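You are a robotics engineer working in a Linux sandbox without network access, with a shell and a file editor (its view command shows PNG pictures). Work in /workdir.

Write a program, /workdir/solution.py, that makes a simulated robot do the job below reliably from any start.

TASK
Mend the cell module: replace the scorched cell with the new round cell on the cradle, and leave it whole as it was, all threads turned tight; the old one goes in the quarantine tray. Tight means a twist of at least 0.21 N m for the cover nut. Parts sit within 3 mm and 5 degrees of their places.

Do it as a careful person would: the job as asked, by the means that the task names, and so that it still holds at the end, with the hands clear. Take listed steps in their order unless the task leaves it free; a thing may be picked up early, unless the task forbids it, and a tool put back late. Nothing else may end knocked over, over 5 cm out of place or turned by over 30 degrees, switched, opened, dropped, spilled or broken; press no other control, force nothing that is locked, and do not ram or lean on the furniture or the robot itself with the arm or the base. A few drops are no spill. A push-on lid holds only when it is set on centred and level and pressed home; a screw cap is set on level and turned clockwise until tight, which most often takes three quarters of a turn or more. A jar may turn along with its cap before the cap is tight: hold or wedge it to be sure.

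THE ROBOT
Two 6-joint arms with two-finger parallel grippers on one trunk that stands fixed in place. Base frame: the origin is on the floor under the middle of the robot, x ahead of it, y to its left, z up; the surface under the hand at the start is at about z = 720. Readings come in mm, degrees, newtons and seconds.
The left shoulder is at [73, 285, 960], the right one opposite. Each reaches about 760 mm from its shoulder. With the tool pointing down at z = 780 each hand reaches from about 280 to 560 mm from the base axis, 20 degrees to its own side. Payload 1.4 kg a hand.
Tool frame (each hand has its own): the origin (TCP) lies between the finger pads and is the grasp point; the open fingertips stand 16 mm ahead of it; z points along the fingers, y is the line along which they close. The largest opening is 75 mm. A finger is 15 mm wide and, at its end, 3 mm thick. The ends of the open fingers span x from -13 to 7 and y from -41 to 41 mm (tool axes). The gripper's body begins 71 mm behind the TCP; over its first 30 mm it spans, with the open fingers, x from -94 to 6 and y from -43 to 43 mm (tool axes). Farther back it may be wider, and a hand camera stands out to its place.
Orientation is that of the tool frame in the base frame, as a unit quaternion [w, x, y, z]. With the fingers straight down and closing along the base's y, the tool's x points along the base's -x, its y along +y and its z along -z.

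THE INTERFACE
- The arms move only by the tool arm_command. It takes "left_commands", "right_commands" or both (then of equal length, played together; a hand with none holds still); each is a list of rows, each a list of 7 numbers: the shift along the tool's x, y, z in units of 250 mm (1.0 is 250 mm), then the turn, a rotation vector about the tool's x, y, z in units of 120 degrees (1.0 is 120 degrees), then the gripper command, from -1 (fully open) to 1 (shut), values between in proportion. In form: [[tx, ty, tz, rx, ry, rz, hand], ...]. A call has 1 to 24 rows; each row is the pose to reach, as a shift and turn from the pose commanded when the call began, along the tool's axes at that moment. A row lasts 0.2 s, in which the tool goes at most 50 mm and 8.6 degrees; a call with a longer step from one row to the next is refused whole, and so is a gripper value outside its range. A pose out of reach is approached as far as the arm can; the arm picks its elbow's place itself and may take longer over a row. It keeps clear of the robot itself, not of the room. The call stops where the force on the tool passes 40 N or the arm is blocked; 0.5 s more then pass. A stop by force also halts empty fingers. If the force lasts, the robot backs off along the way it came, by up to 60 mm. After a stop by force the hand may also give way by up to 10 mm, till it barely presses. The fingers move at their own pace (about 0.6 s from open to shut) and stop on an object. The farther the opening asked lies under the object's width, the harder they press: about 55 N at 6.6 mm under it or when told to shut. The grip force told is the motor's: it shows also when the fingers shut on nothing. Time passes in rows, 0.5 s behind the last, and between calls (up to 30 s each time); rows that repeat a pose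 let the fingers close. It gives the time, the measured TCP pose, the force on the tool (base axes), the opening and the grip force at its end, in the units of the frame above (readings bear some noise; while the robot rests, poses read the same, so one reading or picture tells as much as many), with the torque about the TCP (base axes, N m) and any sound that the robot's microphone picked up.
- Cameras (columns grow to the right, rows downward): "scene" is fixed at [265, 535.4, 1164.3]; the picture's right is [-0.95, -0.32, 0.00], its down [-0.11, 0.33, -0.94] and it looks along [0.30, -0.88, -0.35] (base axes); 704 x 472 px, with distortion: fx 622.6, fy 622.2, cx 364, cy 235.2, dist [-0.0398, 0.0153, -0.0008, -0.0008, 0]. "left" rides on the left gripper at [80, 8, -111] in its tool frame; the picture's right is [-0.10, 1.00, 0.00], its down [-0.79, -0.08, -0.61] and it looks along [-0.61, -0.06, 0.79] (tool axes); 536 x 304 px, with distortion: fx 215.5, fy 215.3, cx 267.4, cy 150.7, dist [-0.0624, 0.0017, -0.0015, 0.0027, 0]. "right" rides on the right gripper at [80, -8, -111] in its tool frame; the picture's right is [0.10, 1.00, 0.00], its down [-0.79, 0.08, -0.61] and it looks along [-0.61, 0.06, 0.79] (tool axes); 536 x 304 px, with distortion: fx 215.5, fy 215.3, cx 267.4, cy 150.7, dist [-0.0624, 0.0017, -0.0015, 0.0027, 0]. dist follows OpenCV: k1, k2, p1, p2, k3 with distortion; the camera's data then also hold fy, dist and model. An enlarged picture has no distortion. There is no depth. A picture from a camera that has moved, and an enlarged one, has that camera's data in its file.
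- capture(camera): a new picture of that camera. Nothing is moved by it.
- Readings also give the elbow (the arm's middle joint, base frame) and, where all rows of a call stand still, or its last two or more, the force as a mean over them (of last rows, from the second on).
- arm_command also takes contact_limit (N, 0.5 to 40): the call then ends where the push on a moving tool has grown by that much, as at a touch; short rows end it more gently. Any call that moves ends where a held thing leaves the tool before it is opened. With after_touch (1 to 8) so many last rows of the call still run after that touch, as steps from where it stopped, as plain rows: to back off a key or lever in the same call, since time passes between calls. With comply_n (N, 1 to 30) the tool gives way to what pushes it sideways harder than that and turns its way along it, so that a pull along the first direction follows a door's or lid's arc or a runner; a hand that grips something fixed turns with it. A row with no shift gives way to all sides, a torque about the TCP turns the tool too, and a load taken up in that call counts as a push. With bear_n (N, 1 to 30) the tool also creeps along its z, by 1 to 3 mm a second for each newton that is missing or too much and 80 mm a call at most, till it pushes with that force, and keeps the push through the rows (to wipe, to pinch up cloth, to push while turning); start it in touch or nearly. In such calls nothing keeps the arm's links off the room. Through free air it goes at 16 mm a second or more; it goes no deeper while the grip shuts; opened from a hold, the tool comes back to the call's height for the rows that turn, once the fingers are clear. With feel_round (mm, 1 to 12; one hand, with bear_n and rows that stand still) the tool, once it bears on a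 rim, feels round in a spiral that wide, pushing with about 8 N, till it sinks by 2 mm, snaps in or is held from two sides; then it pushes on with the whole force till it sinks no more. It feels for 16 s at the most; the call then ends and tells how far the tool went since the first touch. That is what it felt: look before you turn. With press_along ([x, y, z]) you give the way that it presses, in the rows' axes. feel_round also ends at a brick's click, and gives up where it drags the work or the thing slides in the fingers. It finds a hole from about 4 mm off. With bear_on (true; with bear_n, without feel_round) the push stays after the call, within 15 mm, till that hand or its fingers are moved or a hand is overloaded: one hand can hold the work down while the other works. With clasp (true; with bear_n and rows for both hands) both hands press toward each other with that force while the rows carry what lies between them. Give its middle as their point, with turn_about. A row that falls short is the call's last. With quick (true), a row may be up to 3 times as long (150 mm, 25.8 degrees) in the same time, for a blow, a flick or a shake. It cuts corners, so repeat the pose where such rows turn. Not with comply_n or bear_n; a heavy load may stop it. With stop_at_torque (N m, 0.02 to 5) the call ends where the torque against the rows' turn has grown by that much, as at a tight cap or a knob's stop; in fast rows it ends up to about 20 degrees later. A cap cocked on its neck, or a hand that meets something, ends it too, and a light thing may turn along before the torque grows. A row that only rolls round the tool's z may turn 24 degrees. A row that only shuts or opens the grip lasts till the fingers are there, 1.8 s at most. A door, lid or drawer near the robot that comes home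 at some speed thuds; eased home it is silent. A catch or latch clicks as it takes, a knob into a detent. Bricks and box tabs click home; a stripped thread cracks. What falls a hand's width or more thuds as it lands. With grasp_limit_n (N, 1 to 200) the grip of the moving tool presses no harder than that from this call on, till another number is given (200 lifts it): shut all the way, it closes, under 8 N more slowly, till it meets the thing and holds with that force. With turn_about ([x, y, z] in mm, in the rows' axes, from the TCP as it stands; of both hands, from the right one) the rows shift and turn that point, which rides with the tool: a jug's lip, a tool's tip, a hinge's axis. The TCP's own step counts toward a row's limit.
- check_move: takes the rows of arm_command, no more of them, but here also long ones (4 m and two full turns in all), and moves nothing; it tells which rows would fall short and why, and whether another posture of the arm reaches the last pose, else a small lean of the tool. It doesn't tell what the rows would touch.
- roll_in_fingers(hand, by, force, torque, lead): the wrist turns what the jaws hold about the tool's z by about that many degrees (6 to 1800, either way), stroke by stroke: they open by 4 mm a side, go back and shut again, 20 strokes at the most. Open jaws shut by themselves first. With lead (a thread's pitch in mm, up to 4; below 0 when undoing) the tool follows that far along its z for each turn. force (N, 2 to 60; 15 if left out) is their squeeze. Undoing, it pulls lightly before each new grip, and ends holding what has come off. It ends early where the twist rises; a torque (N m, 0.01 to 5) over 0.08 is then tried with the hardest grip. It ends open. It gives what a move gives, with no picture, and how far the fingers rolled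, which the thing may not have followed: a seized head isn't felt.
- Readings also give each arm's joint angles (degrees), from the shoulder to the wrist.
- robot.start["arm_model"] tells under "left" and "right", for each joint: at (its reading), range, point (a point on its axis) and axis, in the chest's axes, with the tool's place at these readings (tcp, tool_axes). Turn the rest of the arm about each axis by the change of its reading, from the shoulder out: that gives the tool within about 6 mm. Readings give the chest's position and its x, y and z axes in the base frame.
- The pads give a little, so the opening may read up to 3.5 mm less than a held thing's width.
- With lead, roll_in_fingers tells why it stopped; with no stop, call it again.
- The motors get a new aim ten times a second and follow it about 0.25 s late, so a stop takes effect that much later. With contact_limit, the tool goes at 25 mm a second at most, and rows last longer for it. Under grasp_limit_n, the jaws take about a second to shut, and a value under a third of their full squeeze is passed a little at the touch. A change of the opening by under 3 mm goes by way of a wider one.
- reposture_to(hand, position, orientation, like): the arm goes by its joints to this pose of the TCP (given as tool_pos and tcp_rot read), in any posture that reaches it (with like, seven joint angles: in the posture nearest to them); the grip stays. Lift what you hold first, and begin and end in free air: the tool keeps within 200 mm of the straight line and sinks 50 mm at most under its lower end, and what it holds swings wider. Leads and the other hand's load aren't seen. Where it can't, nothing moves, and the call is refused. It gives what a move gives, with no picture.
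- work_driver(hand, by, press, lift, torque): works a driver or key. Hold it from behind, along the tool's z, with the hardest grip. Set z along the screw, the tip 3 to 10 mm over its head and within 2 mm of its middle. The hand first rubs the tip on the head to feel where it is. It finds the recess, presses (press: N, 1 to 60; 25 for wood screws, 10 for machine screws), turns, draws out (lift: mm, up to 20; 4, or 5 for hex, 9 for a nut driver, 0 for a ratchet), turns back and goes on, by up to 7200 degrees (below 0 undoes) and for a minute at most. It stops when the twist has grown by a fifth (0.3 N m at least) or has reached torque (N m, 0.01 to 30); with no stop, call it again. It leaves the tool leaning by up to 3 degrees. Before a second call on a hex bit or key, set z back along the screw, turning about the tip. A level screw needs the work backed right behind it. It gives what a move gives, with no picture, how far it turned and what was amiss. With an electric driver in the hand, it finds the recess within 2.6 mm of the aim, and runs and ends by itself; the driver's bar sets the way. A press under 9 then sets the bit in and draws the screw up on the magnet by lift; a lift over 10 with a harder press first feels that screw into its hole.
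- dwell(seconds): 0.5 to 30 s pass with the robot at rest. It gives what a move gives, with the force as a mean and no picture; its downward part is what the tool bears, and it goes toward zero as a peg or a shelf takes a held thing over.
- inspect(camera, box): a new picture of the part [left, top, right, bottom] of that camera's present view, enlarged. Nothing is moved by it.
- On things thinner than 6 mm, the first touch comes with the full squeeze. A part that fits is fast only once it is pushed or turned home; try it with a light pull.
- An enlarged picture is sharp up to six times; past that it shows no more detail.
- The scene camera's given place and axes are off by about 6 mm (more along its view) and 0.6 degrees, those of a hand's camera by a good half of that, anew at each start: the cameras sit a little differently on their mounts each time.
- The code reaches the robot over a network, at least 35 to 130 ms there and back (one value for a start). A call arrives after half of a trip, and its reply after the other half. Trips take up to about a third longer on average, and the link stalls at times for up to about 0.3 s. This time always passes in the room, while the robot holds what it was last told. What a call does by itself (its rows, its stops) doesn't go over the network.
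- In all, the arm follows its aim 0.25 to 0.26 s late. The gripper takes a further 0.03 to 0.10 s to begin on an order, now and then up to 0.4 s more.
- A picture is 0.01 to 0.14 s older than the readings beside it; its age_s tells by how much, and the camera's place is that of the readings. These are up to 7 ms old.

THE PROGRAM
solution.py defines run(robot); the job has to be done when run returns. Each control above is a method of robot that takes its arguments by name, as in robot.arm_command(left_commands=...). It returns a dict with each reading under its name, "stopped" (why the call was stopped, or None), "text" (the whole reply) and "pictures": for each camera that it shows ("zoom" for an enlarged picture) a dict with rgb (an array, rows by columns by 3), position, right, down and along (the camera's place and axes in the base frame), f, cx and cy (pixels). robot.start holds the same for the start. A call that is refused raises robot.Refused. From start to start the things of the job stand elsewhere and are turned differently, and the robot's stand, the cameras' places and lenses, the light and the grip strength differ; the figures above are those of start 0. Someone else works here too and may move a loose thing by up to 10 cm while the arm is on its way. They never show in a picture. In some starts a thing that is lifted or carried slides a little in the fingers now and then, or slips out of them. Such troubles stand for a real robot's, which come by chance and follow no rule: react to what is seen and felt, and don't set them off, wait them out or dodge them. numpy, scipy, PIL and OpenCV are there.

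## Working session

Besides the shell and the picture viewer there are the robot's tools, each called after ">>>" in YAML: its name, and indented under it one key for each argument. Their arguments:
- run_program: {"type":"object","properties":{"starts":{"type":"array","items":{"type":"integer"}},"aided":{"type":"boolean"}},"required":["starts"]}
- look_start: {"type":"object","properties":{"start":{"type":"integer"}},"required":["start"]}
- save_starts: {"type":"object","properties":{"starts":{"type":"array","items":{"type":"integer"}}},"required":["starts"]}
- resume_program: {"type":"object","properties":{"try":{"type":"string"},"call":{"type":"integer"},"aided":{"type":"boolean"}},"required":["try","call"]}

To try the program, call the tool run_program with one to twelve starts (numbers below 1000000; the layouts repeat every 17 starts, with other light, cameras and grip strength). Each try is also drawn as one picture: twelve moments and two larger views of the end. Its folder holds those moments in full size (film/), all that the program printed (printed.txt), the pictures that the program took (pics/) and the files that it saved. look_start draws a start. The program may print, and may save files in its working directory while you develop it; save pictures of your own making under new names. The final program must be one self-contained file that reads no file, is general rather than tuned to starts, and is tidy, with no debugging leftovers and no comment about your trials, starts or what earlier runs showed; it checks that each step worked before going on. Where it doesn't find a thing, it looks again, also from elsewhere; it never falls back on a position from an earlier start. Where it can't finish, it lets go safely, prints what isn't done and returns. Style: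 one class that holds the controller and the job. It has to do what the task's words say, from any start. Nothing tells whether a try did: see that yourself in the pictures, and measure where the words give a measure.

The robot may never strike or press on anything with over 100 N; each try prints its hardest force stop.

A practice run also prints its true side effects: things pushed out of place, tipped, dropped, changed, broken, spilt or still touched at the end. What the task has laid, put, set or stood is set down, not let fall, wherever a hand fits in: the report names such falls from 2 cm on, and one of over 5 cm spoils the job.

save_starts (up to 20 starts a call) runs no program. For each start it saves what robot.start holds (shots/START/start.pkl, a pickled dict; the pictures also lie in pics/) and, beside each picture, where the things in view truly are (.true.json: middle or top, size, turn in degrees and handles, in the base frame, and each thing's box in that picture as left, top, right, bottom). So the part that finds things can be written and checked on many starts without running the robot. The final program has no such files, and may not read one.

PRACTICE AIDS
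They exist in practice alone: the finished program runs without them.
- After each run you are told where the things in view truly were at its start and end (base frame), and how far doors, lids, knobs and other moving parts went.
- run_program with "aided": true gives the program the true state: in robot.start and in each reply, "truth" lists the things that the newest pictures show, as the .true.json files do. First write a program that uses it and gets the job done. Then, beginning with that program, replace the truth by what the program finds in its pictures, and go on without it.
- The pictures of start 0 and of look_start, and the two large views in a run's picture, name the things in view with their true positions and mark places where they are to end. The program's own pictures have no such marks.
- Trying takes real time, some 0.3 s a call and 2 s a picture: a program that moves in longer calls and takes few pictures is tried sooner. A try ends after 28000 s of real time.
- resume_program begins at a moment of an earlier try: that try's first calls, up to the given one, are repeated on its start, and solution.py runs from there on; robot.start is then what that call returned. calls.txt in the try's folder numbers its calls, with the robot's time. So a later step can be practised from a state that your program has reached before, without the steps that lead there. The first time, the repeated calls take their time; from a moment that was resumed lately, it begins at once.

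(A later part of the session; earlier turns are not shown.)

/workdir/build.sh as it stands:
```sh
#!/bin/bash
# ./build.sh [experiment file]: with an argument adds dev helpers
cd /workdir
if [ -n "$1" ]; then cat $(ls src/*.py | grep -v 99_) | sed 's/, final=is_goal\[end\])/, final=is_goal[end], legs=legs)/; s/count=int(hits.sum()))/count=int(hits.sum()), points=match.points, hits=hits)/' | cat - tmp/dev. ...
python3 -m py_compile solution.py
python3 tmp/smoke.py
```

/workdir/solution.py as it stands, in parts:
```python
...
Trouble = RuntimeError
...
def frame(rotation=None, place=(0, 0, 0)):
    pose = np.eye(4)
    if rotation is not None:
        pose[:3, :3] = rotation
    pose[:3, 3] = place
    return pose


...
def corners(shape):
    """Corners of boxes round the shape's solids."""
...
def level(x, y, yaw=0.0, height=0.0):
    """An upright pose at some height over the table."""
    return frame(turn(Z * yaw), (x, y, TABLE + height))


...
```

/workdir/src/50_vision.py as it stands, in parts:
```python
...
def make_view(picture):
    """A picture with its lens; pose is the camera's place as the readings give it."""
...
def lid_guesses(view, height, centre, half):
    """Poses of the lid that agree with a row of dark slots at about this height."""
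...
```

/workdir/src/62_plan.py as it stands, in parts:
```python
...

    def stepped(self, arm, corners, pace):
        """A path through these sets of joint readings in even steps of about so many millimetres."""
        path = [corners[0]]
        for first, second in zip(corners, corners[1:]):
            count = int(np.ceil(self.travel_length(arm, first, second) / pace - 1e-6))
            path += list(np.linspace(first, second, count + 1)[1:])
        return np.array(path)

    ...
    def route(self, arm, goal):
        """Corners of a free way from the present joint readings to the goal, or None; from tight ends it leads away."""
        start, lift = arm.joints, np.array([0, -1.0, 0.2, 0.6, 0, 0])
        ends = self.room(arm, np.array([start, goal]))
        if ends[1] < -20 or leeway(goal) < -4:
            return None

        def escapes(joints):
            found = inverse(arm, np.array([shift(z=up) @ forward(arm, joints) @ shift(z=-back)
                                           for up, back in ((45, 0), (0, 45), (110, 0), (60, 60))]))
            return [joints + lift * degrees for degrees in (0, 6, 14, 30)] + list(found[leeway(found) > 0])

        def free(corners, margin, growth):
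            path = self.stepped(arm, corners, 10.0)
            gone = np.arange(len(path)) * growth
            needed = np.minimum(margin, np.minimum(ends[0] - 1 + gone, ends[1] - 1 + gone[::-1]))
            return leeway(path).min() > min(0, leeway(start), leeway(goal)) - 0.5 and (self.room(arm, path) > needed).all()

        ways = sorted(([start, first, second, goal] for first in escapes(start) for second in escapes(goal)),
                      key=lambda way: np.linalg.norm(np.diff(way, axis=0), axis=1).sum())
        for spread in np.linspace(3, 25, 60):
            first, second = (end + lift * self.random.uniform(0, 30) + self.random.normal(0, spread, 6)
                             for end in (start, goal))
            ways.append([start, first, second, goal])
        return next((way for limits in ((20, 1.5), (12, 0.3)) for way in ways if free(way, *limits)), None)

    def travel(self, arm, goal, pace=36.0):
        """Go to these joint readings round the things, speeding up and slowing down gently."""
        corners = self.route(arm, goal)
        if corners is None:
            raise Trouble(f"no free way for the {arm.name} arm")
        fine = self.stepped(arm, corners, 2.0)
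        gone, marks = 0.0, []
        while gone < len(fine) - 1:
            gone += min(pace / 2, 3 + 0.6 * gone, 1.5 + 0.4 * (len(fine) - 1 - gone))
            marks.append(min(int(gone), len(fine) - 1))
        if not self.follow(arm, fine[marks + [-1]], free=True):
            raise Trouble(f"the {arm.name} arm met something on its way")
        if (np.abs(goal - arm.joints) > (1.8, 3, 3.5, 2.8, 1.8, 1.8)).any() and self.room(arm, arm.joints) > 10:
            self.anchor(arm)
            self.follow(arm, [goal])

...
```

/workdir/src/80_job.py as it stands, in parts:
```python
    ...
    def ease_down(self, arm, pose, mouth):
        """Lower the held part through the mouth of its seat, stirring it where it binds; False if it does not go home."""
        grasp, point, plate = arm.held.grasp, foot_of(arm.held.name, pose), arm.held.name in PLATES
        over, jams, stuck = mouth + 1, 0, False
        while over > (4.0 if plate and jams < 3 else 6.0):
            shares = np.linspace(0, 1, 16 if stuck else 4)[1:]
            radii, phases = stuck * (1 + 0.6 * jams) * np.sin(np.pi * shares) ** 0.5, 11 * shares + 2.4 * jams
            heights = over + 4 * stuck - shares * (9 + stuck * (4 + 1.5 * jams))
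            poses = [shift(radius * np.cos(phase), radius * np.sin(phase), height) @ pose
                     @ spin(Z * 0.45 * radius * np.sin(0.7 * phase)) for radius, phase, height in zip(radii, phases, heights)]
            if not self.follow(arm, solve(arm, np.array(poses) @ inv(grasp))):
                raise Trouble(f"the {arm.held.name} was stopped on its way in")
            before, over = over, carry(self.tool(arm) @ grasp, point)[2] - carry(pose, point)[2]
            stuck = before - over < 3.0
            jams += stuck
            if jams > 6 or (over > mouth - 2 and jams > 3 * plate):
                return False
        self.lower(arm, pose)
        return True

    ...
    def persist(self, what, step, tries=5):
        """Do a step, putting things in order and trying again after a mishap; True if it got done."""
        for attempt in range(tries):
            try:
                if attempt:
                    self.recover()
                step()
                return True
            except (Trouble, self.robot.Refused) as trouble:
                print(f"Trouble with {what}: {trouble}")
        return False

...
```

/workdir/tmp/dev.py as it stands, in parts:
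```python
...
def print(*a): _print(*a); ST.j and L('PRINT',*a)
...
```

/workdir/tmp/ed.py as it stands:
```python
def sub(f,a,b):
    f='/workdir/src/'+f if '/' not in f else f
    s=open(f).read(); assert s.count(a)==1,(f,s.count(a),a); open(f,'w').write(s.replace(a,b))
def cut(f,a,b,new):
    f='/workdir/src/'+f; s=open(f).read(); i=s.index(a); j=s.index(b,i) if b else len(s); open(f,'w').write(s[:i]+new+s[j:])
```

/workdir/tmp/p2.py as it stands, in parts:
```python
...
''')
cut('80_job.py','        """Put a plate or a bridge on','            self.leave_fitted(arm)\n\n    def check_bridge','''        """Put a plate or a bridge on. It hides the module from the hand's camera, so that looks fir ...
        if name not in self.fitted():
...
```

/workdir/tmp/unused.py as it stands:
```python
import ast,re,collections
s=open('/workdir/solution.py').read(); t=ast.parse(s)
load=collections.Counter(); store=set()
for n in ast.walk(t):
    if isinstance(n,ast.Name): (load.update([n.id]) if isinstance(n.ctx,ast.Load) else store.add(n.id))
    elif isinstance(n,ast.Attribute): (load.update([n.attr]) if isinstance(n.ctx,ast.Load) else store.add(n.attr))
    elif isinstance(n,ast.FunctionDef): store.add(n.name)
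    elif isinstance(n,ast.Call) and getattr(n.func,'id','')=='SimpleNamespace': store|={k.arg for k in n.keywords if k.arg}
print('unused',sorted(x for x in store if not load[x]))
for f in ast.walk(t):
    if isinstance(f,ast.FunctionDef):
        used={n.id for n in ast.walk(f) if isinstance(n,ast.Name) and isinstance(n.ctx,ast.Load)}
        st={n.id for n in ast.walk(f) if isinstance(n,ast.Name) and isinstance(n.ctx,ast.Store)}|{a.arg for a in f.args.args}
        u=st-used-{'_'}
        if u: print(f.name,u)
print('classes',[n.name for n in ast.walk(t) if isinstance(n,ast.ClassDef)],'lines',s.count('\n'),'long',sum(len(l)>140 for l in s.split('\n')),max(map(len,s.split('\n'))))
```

```bash
cd /workdir && cat src/50_vision.py src/52_find.py src/54_kinds.py
```

```text
# ---------------------------------------------------------------- pictures

def make_view(picture):
    """A picture with its lens; pose is the camera's place as the readings give it."""
    rgb = np.ascontiguousarray(picture["rgb"]).astype(np.float32)
    axes = np.array([picture["right"], picture["down"], picture["along"]], float).T
    return SimpleNamespace(rgb=cv2.GaussianBlur(rgb, (0, 0), 0.8), size=np.array(rgb.shape[1::-1]), hulls=[],
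                           pose=frame(Rotation.from_matrix(axes).as_matrix(), picture["position"]),
                           focal=np.array([picture["f"], picture.get("fy", picture["f"])], float),
                           centre=np.array([picture["cx"], picture["cy"]], float),
                           dist=np.array(picture.get("dist", np.zeros(5)), float))


def project(view, points):
    """Pixels of points given in the camera's axes; those outside its cone land far off the picture."""
    depth = np.maximum(points[..., 2], 1e-3)
    x, y = points[..., 0] / depth, points[..., 1] / depth
    k1, k2, p1, p2, k3 = view.dist
    square = x * x + y * y
    radial = 1 + square * (k1 + square * (k2 + square * k3))
    flat = np.stack([x * radial + 2 * p1 * x * y + p2 * (square + 2 * x * x),
                     y * radial + p1 * (square + 2 * y * y) + 2 * p2 * x * y], -1)
    return np.where(((depth > 1) & (square < 3.5))[..., None], flat * view.focal + view.centre, -1e4)


def in_sight(view, points, border=2.0):
    """Which points, given in the camera's axes, lie in the picture and not behind the camera's own hand."""
    pixels = project(view, points)
    result = ((pixels > border) & (pixels < view.size - 1 - border)).all(-1)
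    flat = points[..., :2] / np.maximum(points[..., 2:], 1e-3)
    for hull in view.hulls:
        rim = cv2.convexHull((hull[:, :2] / hull[:, 2:]).astype(np.float32))[:, 0]
        inward = (np.roll(rim, -1, 0) - rim)[:, ::-1] * (-1, 1)
        result &= (flat @ inward.T < (rim * inward).sum(1)).any(-1)
    return result


def colours(view, pixels):
    grid = np.asarray(pixels, np.float32)
    found = cv2.remap(view.rgb, grid.reshape(len(grid), -1, 2), None, cv2.INTER_LINEAR, borderMode=cv2.BORDER_REPLICATE)
    return found.reshape(grid.shape[:-1] + (3,))


def unscreened(points, eye, screens, margin=0.5):
    """Which points no screen, a (shape, pose) pair, hides from the eye."""
    result = np.ones(points.shape[:-1], bool)
    for shape, pose in screens:
        result &= ~hidden(shape, carry(inv(pose), eye), carry(inv(pose), points), margin)
    return result


def match_edges(view, shape, pose, screens, millimetres):
    """For each edge sample in sight, the best fitting edge of the picture within so many millimetres across it."""
    rows = edges(shape, inv(pose)[:3, 3])
    points = carry(pose, rows[:, :3])
    keep = in_sight(view, points, 4) & unscreened(points, np.zeros(3), screens)
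    if keep.sum() < 8:
        return None
    rows, points = rows[keep], points[keep]
    pixels = project(view, points)
    along = unit(project(view, points + 0.2 * rows[:, 3:6] @ pose[:3, :3].T) - pixels)
    across = along[:, ::-1] * (1, -1)
    inner = project(view, points + 0.2 * rows[:, 6:9] @ pose[:3, :3].T) - pixels
    across *= np.where((inner * across).sum(1) < 0, -1, 1)[:, None]
    scale = view.focal[0] / points[:, 2]
    width = max(2.0, millimetres * np.median(scale))
    step = max(0.5, width / 20)
    offsets = np.arange(-np.ceil(width / step) - 3, np.ceil(width / step) + 4) * step
    line = pixels[:, None] + offsets[None, :, None] * across[:, None]
    profile = np.sqrt(sum(colours(view, line + side * along[:, None]) for side in (-1.5, 0, 1.5)) / 3 + 4)
    slope = profile[:, 4:] + profile[:, 3:-1] - profile[:, 1:-3] - profile[:, :-4]
    offsets, colour = offsets[3:-3], rows[:, 9:]
    answer = np.where(colour.any(1)[:, None], np.einsum("nkc,nc->nk", slope, colour), np.linalg.norm(slope, axis=2) / 1.7)
    middle = answer[:, 1:-1]
    peaks = np.where((middle >= answer[:, :-2]) & (middle > answer[:, 2:]), middle, 0)
    best = np.argmax(np.sqrt(np.maximum(peaks, 0)) * np.exp(-0.5 * (offsets / width) ** 2), 1)
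    each = np.arange(len(rows))
    before, peak, after = (answer[each, best + k] for k in range(3))
    exact = offsets[best] + step * np.clip(0.5 * (before - after) / (before - 2 * peak + after - 1e-9), -1, 1)
    return SimpleNamespace(points=rows[:, :3], found=pixels + exact[:, None] * across, across=across, scale=scale,
                           strength=np.clip((peaks[each, best] - 0.2) / 0.6, 0, 1))


def fit_edges(view, shape, guess, spread, reach, screens=(), pivot=(0, 0, 0)):
    """Refine the pose of a shape on the edges of a picture; poses are given as view.pose is.

    spread is the doubt of the guess: three shifts and three turns in the shape's axes, about the pivot.
    reach is how far an edge is looked for at first. support is the share of the edges in sight that were found.
    """
    to_camera = inv(view.pose)
    screens = [(screen, to_camera @ pose) for screen, pose in screens]
    start = pose = to_camera @ guess @ shift(*pivot)
    spread, back = np.asarray(spread, float), inv(shift(*pivot))
    for millimetres in np.geomspace(reach, 0.6, 3 + int(2 * np.log2(reach))):
        match = match_edges(view, shape, pose @ back, screens, millimetres)
        if match is None:
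            return SimpleNamespace(pose=guess, support=0.0, count=0)

        def misses(trial):
            return ((project(view, carry(trial @ back, match.points)) - match.found) * match.across).sum(1) / match.scale

        for tight in (1.0, 0.6, 0.4):
            miss = misses(pose)
            slopes = np.stack([(misses(pose @ twist(0.01 * step)) - miss) / 0.01 for step in np.eye(6)], 1)
            width = np.maximum(tight * millimetres, np.hypot(0.25, 0.6 / match.scale))
            weight = match.strength / (1 + (miss / width) ** 2) ** 2 / width ** 2 * (np.abs(slopes).max(1) < 50)
            normal = (slopes.T * weight) @ slopes + np.diag(spread ** -2)
            pull = (slopes.T * weight) @ miss + untwist(inv(start) @ pose) / spread ** 2
            pose = pose @ twist(-np.linalg.solve(normal, pull))
    hits = (np.abs(misses(pose)) < 0.35 + 1 / match.scale) & (match.strength > 0.2)
    return SimpleNamespace(pose=view.pose @ pose @ back, support=float(hits.mean()), count=int(hits.sum()))


def merit(fit):
    return fit.count * fit.support


def sight_weight(ray, size):
    """How well a picture along this ray, or each of these, tells the place of a thing of this size: inverse covariance."""
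    length = np.linalg.norm(ray, axis=-1)[..., None, None]
    along = unit(ray)[..., :, None] * unit(ray)[..., None, :]
    return (np.eye(3) - along) / (0.2 + length / 2000) ** 2 + along / (0.5 + 0.4 * length / size) ** 2


def level_doubt(weight):
    """How far off, in the level, a place with this inverse covariance may be."""
    return np.sqrt(np.trace(inv(weight)[..., :2, :2], axis1=-2, axis2=-1))


def plan_view(view, height, centre, half, pitch=1.0):
    """The picture redrawn on a level plane; also where it shows that plane, and the place of each pixel."""
    steps = np.arange(-half, half + pitch / 2, pitch)
    grid = np.stack(np.broadcast_arrays(centre[0] + steps[None], centre[1] + steps[:, None], height), -1)
    points = carry(inv(view.pose), grid)
    return colours(view, project(view, points)), in_sight(view, points), grid


def blobs(mask, grid, smallest, largest):
    """Middle, long direction, length and width of the patches of a plan view with so many pixels."""
    _, labels, stats, _ = cv2.connectedComponentsWithStats(mask.astype(np.uint8))
    found = []
    for label in np.flatnonzero((stats[1:, 4] > smallest) & (stats[1:, 4] < largest)) + 1:
        points = grid[labels == label]
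        values, vectors = np.linalg.eigh(np.cov(points.T))
        length, width = np.sqrt(12 * np.maximum(values[[2, 1]], 0))
        found.append(SimpleNamespace(middle=points.mean(0), way=vectors[:, 2], length=length, width=width, points=points))
    return found


def lid_guesses(view, height, centre, half):
    """Poses of the lid that agree with a row of dark slots at about this height."""
    rgb, shown, grid = plan_view(view, height, centre, half)
    grey = rgb.mean(2)
    ground = cv2.morphologyEx(grey, cv2.MORPH_CLOSE, np.ones((7, 7), np.uint8))
    bars = [bar for bar in blobs((grey < 0.84 * ground) & shown, grid, 50, 260) if 27 < bar.length < 46 and bar.width < 6.5]
    row = []
    for bar in bars:
        side = np.cross(bar.way, Z)
        near = [other for other in bars if abs(other.way @ bar.way) > 0.98 and norm(other.middle - bar.middle) < 140
                and abs((other.middle - bar.middle) @ bar.way) < 3 + 0.2 * norm(other.middle - bar.middle)]
        if len(near) > len(row):
            row, level = sorted(near, key=lambda other: other.middle @ side), np.c_[side, bar.way, Z]
    if len(row) < 4:
        return []
    gaps = np.diff([bar.middle @ level[:, 0] for bar in row])
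    run = max(np.split(np.arange(len(row)), np.flatnonzero(np.abs(gaps / np.median(gaps) - 1) > 0.25) + 1), key=len)
    if not (4 <= len(run) <= 13 and 7.5 < np.median(gaps) < 13):
        return []
    row, numbers = [row[index] for index in run], np.arange(len(run))
    ends = np.array([bar.middle + sign * level[:, 1] * bar.length / 2 for bar in row for sign in (1, -1)])
    eye, start = view.pose[:3, 3], frame(level, ends.mean(0))
    model = np.array([(10 * number, 18 * sign, LID_TOP) for number in numbers for sign in (1, -1)])
    middle = model.mean(0)

    def misses(six):
        return np.r_[400 * (unit(carry(start @ twist(six), model - middle) - eye) - unit(ends - eye)).ravel(), six[3:] / 2]

    pose = start @ twist(least_squares(misses, np.zeros(6)).x) @ shift(*-middle)
    return [pose @ shift(60 - 10 * first) for first in range(int(13 - numbers[-1]))]


def level(x, y, yaw=0.0, height=0.0):
    """An upright pose at some height over the table."""
    return frame(turn(Z * yaw), (x, y, TABLE + height))


def painted(rgb, paint):
    """Which colours count as red, green, brown, yellow, copper or black."""
    if paint == "black":
        return ~painted(rgb, "red") & ~painted(rgb, "green")
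    low, high, strength = {"red": (-16, 12, 0.42), "green": (85, 165, 0.25), "brown": (14, 52, 0.3),
                           "yellow": (36, 64, 0.5), "copper": (10, 36, 0.35)}[paint]
    hue, purity, value = cv2.cvtColor(np.float32(rgb).reshape(-1, 1, 3) / 255, cv2.COLOR_RGB2HSV)[:, 0].T
    return ((low < wrap(hue)) & (wrap(hue) < high) & (purity > strength) & (value > 0.07)).reshape(np.shape(rgb)[:-1])


def at_height(view, point, height):
    """Where the camera's ray through a point meets a level."""
    eye = view.pose[:3, 3]
    return eye + (point - eye) * (height - eye[2]) / (point[2] - eye[2])


def paint_share(view, poses, heights, paint, screens=()):
    """For cells at these poses, how much of the side that faces the camera shows this paint at these heights."""
    poses = np.asarray(poses)
    eye = carry(inv(poses), view.pose[:3, 3][None])[:, 0]
    around = np.arctan2(eye[:, 1], eye[:, 0])[:, None, None] + np.radians([-35, 0, 35])[:, None]
    spots = np.stack(np.broadcast_arrays(16 * np.cos(around), 16 * np.sin(around), np.array(heights, float)), -1)
    points = carry(poses, spots.reshape(len(poses), -1, 3))
    local = carry(inv(view.pose), points)
    shown = in_sight(view, local) & unscreened(points, view.pose[:3, 3], screens)
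    return (painted(colours(view, project(view, local)), paint) & shown).sum(1) / np.maximum(shown.sum(1), 2)


def cell_likeness(view, poses, body, screens=()):
    """For each pose, how well the picture shows there a cell's red band, its body in this paint and its black band."""
    red, middle, black = (paint_share(view, poses, heights, paint, screens)
                          for heights, paint in (((29, 19), "red"), ((7, -2, -11), body), ((-22, -30), "black")))
    return red * middle * (0.5 + 0.5 * black)


def lying(place, yaw):
    """The pose of a cell that lies with its red end toward yaw."""
    return frame(turn(Z * yaw) @ turn(Y * 90), place)


def standing(place, red_up):
    return frame(np.eye(3) if red_up else turn(Y * 180), place)


def cell_guesses(view, body, centre, half, floor=0.0, screens=()):
    """The likeliest poses of a cell, lying or standing, at the patches of its body's paint."""
    rgb, shown, grid = plan_view(view, TABLE + 30, centre, half, 2.0)
    guesses = []
    for patch in blobs(painted(rgb, body) & shown, grid, 25, 1200):
        toward, poses = unit(view.pose[:3, 3] - patch.middle), []
        for pose in [lying((0, 0, 16), yaw) for yaw in range(0, 360, 15)] + [standing((0, 0, 35), up) for up in (True, False)]:
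            skin = 12 * unit(np.cross(pose[:3, 2], np.cross(toward, pose[:3, 2]))) - 2 * pose[:3, 2]
            poses.append(frame(pose[:3, :3], at_height(view, patch.middle, TABLE + floor + pose[2, 3] + skin[2]) - skin))
        likeness = cell_likeness(view, poses, body, screens)
        best = [np.argmax(likeness[:-2] + 0.3 * (np.roll(likeness[:-2], 1) + np.roll(likeness[:-2], -1))), -2, -1]
        guesses += [(likeness[index], poses[index]) for index in best if likeness[index] > 0.3]
    return [pose for _, pose in sorted(guesses, key=lambda guess: -guess[0])[:5]]


def bridge_guesses(view, centre, half, rise):
    """Poses of a bridge at the copper patches of about its size; rise is the height of its origin over the table."""
    rgb, shown, grid = plan_view(view, TABLE + rise + 90, centre, half)
    copper = cv2.morphologyEx(np.uint8(painted(rgb, "copper") & shown), cv2.MORPH_OPEN, np.ones((5, 5), np.uint8))
    return [level(*patch.middle[:2], heading(patch.way), rise) for patch in blobs(copper, grid, 500, 2600) if patch.length > 40]


def nut_guesses(view, centre, half, lid=None):
    """Poses of a nut at the dark patches of about its size: on the table, or on the lid if its pose is given."""
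    floor = 0.0 if lid is None else LID_TOP
    rgb, shown, grid = plan_view(view, TABLE + floor + 14, centre, half, 1.5)
    if lid is not None:
        shown &= distance(COVER, carry(inv(lid), grid)) < 15
    grey = rgb.max(2)
    ground = cv2.morphologyEx(grey, cv2.MORPH_CLOSE, np.ones((35, 35), np.uint8))
    dark = (grey < (0.72 if lid is None else 0.5) * ground) & shown
    patches = blobs(cv2.morphologyEx(dark.astype(np.uint8), cv2.MORPH_OPEN, np.ones((5, 5), np.uint8)), grid, 130, 1500)
    smears = [NUT_HEIGHT * norm(patch.middle[:2] - view.pose[:2, 3]) / (view.pose[2, 3] - TABLE - floor) for patch in patches]
    return [level(*patch.middle[:2], height=floor)
            for patch, smear in zip(patches, smears) if patch.length < max(50, 35 + smear)]


def tray_guesses(view, centre, half):
    """Poses of the tray at the large yellow patches."""
    rgb, shown, grid = plan_view(view, TABLE + 22, centre, half, 4.0)
    guesses = []
    for patch in blobs(painted(rgb, "yellow") & shown, grid, 300, 1900):
        middle, size, yaw = cv2.minAreaRect(patch.points[:, :2].astype(np.float32))
        if 50 < min(size) and max(size) < 210:
            guesses += [level(*middle, yaw + quarter) for quarter in (0, 90)]
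    return guesses


def tone(rgb):
    """Brightness and warmth of colours."""
    total = rgb.sum(-1) + 1
    return np.stack([np.log(total), (rgb[..., 0] - rgb[..., 2]) / total], -1)


def table_map(views, module):
    """A grid of the table's level, where bare table was seen on it, and where something brighter was."""
    plans = [plan_view(view, TABLE, (600, 0), 650, 5.0) for view in views]
    grid = plans[0][2]
    beside = np.abs(distance(BASE, carry(inv(module), grid)) - 40) < 25
    bare, bright = np.zeros((2,) + beside.shape, bool)
    for hand in {view.hand for view in views}:
        own = [(tone(cv2.blur(rgb, (3, 3))), shown, view) for (rgb, shown, _), view in zip(plans, views) if view.hand == hand]
        samples = np.vstack([tones[shown & beside & unscreened(grid, view.pose[:3, 3], [(WHOLE, module)], 8)]
                             for tones, shown, view in own])
        for tones, shown, _ in own if len(samples) else ():
            light, warmth = np.moveaxis(tones - np.median(samples, 0), -1, 0)
            bare |= shown & (np.abs(warmth) < 0.017) & (light > -0.6) & (light < 0.45)
            bright |= shown & (light > 0.25) & (warmth > 0.017)
    bare = cv2.morphologyEx(bare.astype(np.uint8), cv2.MORPH_OPEN, np.ones((5, 5), np.uint8))
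    labels = cv2.connectedComponents(bare)[1]
    return grid, (bare > 0) & np.isin(labels, labels[beside]), bright


def board_guesses(grid, bare, bright):
    """Poses of the instruction board at the long straight borders that have table before them and white behind."""
    rim = (cv2.dilate(bare.astype(np.uint8), np.ones((3, 3), np.uint8)) > 0) & ~bare
    rim &= cv2.dilate((bright & ~bare).astype(np.uint8), np.ones((3, 3), np.uint8)) > 0
    pixels, guesses = np.argwhere(rim), []
    for _ in range(5):
        best = np.zeros(len(pixels), bool)
        for yaw in np.arange(-80.0, 81, 1.5):
            back = turn(Z * yaw) @ X
            behind = np.clip(pixels + np.round(3 * back[1::-1]).astype(int), 0, len(bare) - 1)
            depth = np.where(bare[tuple(behind.T)], -1e3, grid[tuple(pixels.T)] @ back)
            counts = np.convolve(np.histogram(depth, np.arange(200, 1100, 4))[0], np.ones(3), "same")
            near = np.abs(depth - 202 - 4 * counts.argmax()) < 6
            if near.sum() > best.sum():
                best, facing = near, yaw
        if best.sum() < 25:
            break
        pose = level(*grid[tuple(pixels[best].T)].mean(0)[:2], facing - 90)
        along = carry(inv(pose), grid[tuple(pixels[best].T)])[:, 0]
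        middles = np.arange(along.min() - 200, along.max() + 200, 5)
        counts = (np.abs(along - middles[:, None]) < 208).sum(1)
        fitting = middles[counts >= counts.max() - 1]
        guesses += [pose @ shift(x) @ spin(-X * BOARD_LEAN) for x in np.linspace(fitting[0], fitting[-1], 3)]
        pixels = pixels[~best]
    return guesses


# ---------------------------------------------------------------- what is handled, and how

# look is the shape whose edges are fitted; spread is the doubt of a guess.
Kind = namedtuple("Kind", "look body middle spread weight balls", defaults=[0.0, ()])
# pose is the tool's in the part's axes; the fingers come with this opening and close on this width.
Grasp = namedtuple("Grasp", "pose width opening cost", defaults=[0.0])
LID_BALLS = [(x, y, 88, 16) for x in np.linspace(-96, 96, 9) for y in (-13, 13)]
KINDS = {"module": Kind(None, BASE, (0, 0, 80), (5, 5, 6, 2, 2, 3)),
         "tray": Kind(TRAY_OUTLINE, TRAY, (0, 0, 20), (12, 12, 6, 1, 1, 10)),
         "lid": Kind(LID, LID, (0, 0, 90), (5, 5, 6, 2, 2, 3), 3.6, LID_BALLS),
         "comb": Kind(LOADED_COMB, LOADED_COMB, (0, 0, 80), (5, 5, 6, 2, 2, 3), 1.8, LID_BALLS),
         "cover": Kind(COVER, COVER, (0, 0, 94), (5, 5, 6, 2, 2, 3), 1.8,
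                       [(x, y, 94, 10) for x in np.linspace(-100, 100, 11) for y in (-18, 18)]),
         "bridge": Kind(BRIDGE, BRIDGE, (0, 0, 90), (3, 3, 3, 1, 2, 5), 0.3, [(x, 0, 90, 10) for x in (-20, 0, 20)]),
         "nut": Kind(NUT, NUT, (0, 0, 11), (5, 5, 3, 0.7, 0.7, 0.01), 0.1, [(0, 0, 11, 14), (0, 0, 7, 7)]),
         "cell": Kind(CELL, CELL, (0, 0, 0), (6, 6, 6, 2, 2, 0.01), 1.2, [(0, 0, z, 17) for z in (-20, 0, 20)])}
NUTS = dict(zip(("left nut", "right nut"), STUDS))
PAINT = {"old cell": "brown", "new cell": "green"}
ROUND = (*NUTS, *PAINT)
# The parts that go over the studs, and what each of them hides.
PLATES = {"lid": (*PAINT,), "comb": (*PAINT,), "cover": ("comb", *BRIDGES)}
SPINS = np.array([spin(Z * angle) for angle in range(0, 360, 10)])


def kind_of(name):
    return KINDS[name.split()[-1]]


def spins_of(name):
    """The turns about its own axis that leave a part as it was."""
    return SPINS if name in ROUND else SPINS[:1]


def underside(name):
    return corners(kind_of(name).body)[:, 2].min()


def foot_of(name, pose):
    """The middle of the lower end of a part that stands in this pose, in its own axes."""
    return Z * underside(name) * np.sign(pose[2, 2])


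def pinch(height, slant, depth=8.0):
    """The tool's pose in a part's axes: it grips the z axis at this height, its own z turned away from it by slant."""
    return shift(z=height) @ spin(Y * slant) @ shift(2.5, 0, -depth)


def from_above(tips, lean):
    """A pinch from above that leans the camera down and has the fingertips at this height."""
    return pinch(tips + 8.3 * np.cos(np.radians(lean)) + 8.1 * abs(np.sin(np.radians(lean))), 180 - lean)


def nut_grasp(lean):
    return Grasp(from_above(6.5, lean), 27.3, 42.0)


def nut_grasps():
    return [nut_grasp(lean) for lean in (5, 20, 35, 50)]


def righting_grasps():
    """Grasps with which a nut that has toppled can be turned over, a quarter turn at a time."""
    poses = [from_above(6.5, lean) for lean in (-32, 5, 25, 46, 60, -46)]
    poses += [pinch(11.5, slant) for slant in (70, 90, 110, -70, -90, -110)]
    poses += [shift(z=NUT_HEIGHT) @ spin(Y * 180) @ from_above(4, lean) for lean in (-30, 5, 25, 45)]
    return [Grasp(pose, 27.3, 42.0) for pose in poses]


def cell_grasps():
    """Grasps over either end, slanted ones on the side, and the one from end to end."""
    grasps = [Grasp(spin(X * quarter) @ pinch(0, 0), 70.0, OPENING, 10.0) for quarter in (90, -90)]
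    for end, way in ((0, -1), (180, 1)):
        for slant in (-30, -20, -10, 0, 10, 20, 30):
            grasps.append(Grasp(pinch(way * 23 * np.cos(np.radians(slant)), end + slant), 32.0, 46.0, abs(slant) / 5))
        for slant in (-62, -55, -48, -40, 40, 48, 55, 62, 75, 90, 105):
            grasps += [Grasp(pinch(way * share * np.cos(np.radians(slant)), end + slant, 10), 32.0, 44.0, 6.0)
                       for share in (5, 18)]
    return grasps


def flat_grasps(name):
    """Grasps across a plate, which take all of the lid, or on the handle of a bridge."""
    tips, width, opening = (90.5, 13.6, 30.0) if name in BRIDGES else (underside(name) + 2.5 + (name == "cover"), 54.0, OPENING)
    return [Grasp(spin(Z * half) @ from_above(tips, lean), width, opening, abs(lean) / 4)
            for half in (0, 180) for lean in range(-15, 31, 5)]


def lowest_point(tool, gap):
    """The height of the lowest point of the hand."""
    balls = hand_balls(gap)
    return (carry(tool, balls[:, :3])[:, 2] - balls[:, 3]).min()


def floor_of(name, pose):
    """The height of the lowest point of a thing in this pose."""
    return min(carry(pose, corners(Shape([solid])))[:, 2].min() if isinstance(solid, Box) else
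               carry(pose, [(solid.x, solid.y, solid.bottom), (solid.x, solid.y, solid.top)])[:, 2].min()
               - solid.radius * norm(pose[2, :2]) for solid in kind_of(name).body.solids)


def resting(name, pose, floor=TABLE):
    """The pose at rest on a floor of this height that is nearest to a measured one; a round part may lean on something."""
    rotation, middle = turn(Z * heading(pose[:3, 0])), kind_of(name).middle
    if name in ROUND:
        tilt = between(pose[:3, 2], Z)
        tilt = tilt if 22 < tilt % 90 < 68 else 90 * round(tilt / 90)
        rotation = turn(Z * heading(pose[:3, 2]) * (0 < tilt < 180)) @ turn(Y * tilt)
    pose = frame(rotation, carry(pose, middle) - rotation @ middle)
    return shift(z=floor - floor_of(name, pose)) @ pose


def levelled(name, pose, eye):
    """The fitted pose of a cell without its slight tilt; seen end-on, it shows its near end well and its tilt badly."""
    rest, end = resting(name, pose), Z * 35 * unit(carry(inv(pose), eye))[2]
    return shift(*(carry(pose, end) - carry(rest, end))) @ rest if between(pose[:3, 2], rest[:3, 2]) < 10 else pose


def tumbled(name, pose, tilts):
    """A round part at the same spot, tilted in all directions by each of these angles."""
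    middle, floor = kind_of(name).middle, floor_of(name, pose)
    turns = [turn(Z * yaw) @ turn(Y * tilt) for tilt in tilts for yaw in range(0, 360, 30 if tilt % 180 else 360)]
    poses = [frame(rotation, carry(pose, middle) - rotation @ middle) for rotation in turns]
    return [shift(z=floor - floor_of(name, pose)) @ pose for pose in poses]


def lookouts(arm):
    """High poses from which the hand's camera sees the table; the arm waits in the last one."""
    return [solve(arm, pointing_down((x, y * arm.side, z), yaw * arm.side, lean)) for x, y, z, yaw, lean in
            ((380, 110, 1020, 0, 24), (330, 200, 990, -15, 0), (340, 420, 1000, 12, 6), (310, 380, 1020, -12, 24))]


def spread_out(points, count, first=0):
    """Indices of so many points that lie far from each other."""
    chosen = [first]
    while len(chosen) < min(count, len(points)):
        chosen.append(int(np.linalg.norm(points[:, None] - points[chosen], axis=2).min(1).argmax()))
    return chosen
```

```bash
cd /workdir && python3 - <<'E'
import sys; sys.path.insert(0,'tmp')
from ed import sub
sub('62_plan.py','raise Trouble(f"the {arm.name} arm met something on its way")','raise Trouble(f"the {arm.name} arm was stopped on its way: {self.reason}")')
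sub('62_plan.py','''    def stepped(self, arm, corners, pace):
        """A path through these sets of joint readings in even steps of about so many millimetres."""
        path = [corners[0]]
        for first, second in zip(corners, corners[1:]):''','''    def stepped(self, arm, bends, pace):
        """A path through these sets of joint readings in even steps of about so many millimetres."""
        path = [bends[0]]
        for first, second in zip(bends, bends[1:]):''')
sub('62_plan.py','"""Corners of a free way from','"""The bends of a free way from')
sub('62_plan.py','''        def free(corners, margin, growth):
            path = self.stepped(arm, corners, 10.0)''','''        def free(bends, margin, growth):
            path = self.stepped(arm, bends, 10.0)''')
sub('62_plan.py','''        corners = self.route(arm, goal)
        if corners is None:''','''        bends = self.route(arm, goal)
        if bends is None:''')
sub('62_plan.py','fine = self.stepped(arm, corners, 2.0)','fine = self.stepped(arm, bends, 2.0)')
sub('50_vision.py','row, level = sorted(near','row, axes = sorted(near')
sub('50_vision.py','bar.middle @ level[:, 0]','bar.middle @ axes[:, 0]')
sub('50_vision.py','sign * level[:, 1]','sign * axes[:, 1]')
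sub('50_vision.py','frame(level, ends.mean(0))','frame(axes, ends.mean(0))')
sub('80_job.py','except (Trouble, self.robot.Refused) as trouble:','except (Trouble, ValueError, self.robot.Refused) as trouble:')
sub('80_job.py','raise Trouble(f"the {arm.held.name} was stopped on its way in")','raise Trouble(f"the {arm.held.name} was stopped on its way in: {self.reason}")')
E
./build.sh && python3 tmp/unused.py; python3 -m pyflakes solution.py 2>/dev/null | head; diff old/solution_061.py solution.py | grep -c '^>' ; python3 - <<'E'
import pickle, sys, numpy as np
sys.path.insert(0,'/workdir')
import importlib.util
def load(p,n):
    s=importlib.util.spec_from_file_location(n,p); m=importlib.util.module_from_spec(s); s.loader.exec_module(m); return m
a=load('/workdir/old/solution_061.py','a'); b=load('/workdir/solution.py','b')
import glob
same=0;found=0
for f in sorted(glob.glob('/workdir/shots/*/start.pkl'))[:8]:
    st=pickle.load(open(f,'rb'))
    for cam in ('scene','left','right'):
        ga=a.lid_guesses(a.make_view(st['pictures'][cam]),824,(490,-50),300); gb=b.lid_guesses(b.make_view(st['pictures'][cam]),824,(490,-50),300)
        same+=len(ga)==len(gb) and all(np.allclose(x,y) for x,y in zip(ga,gb)); found+=len(gb)>0
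print(same,found)
E
cp solution.py old/solution_062.py; rm -rf old/src_062; cp -r src old/src_062
```

```text
smoke ok at reposture_to
unused ['_', '__init__']
classes ['CellModuleRepair'] lines 2380 long 0 128
16
24 10
```

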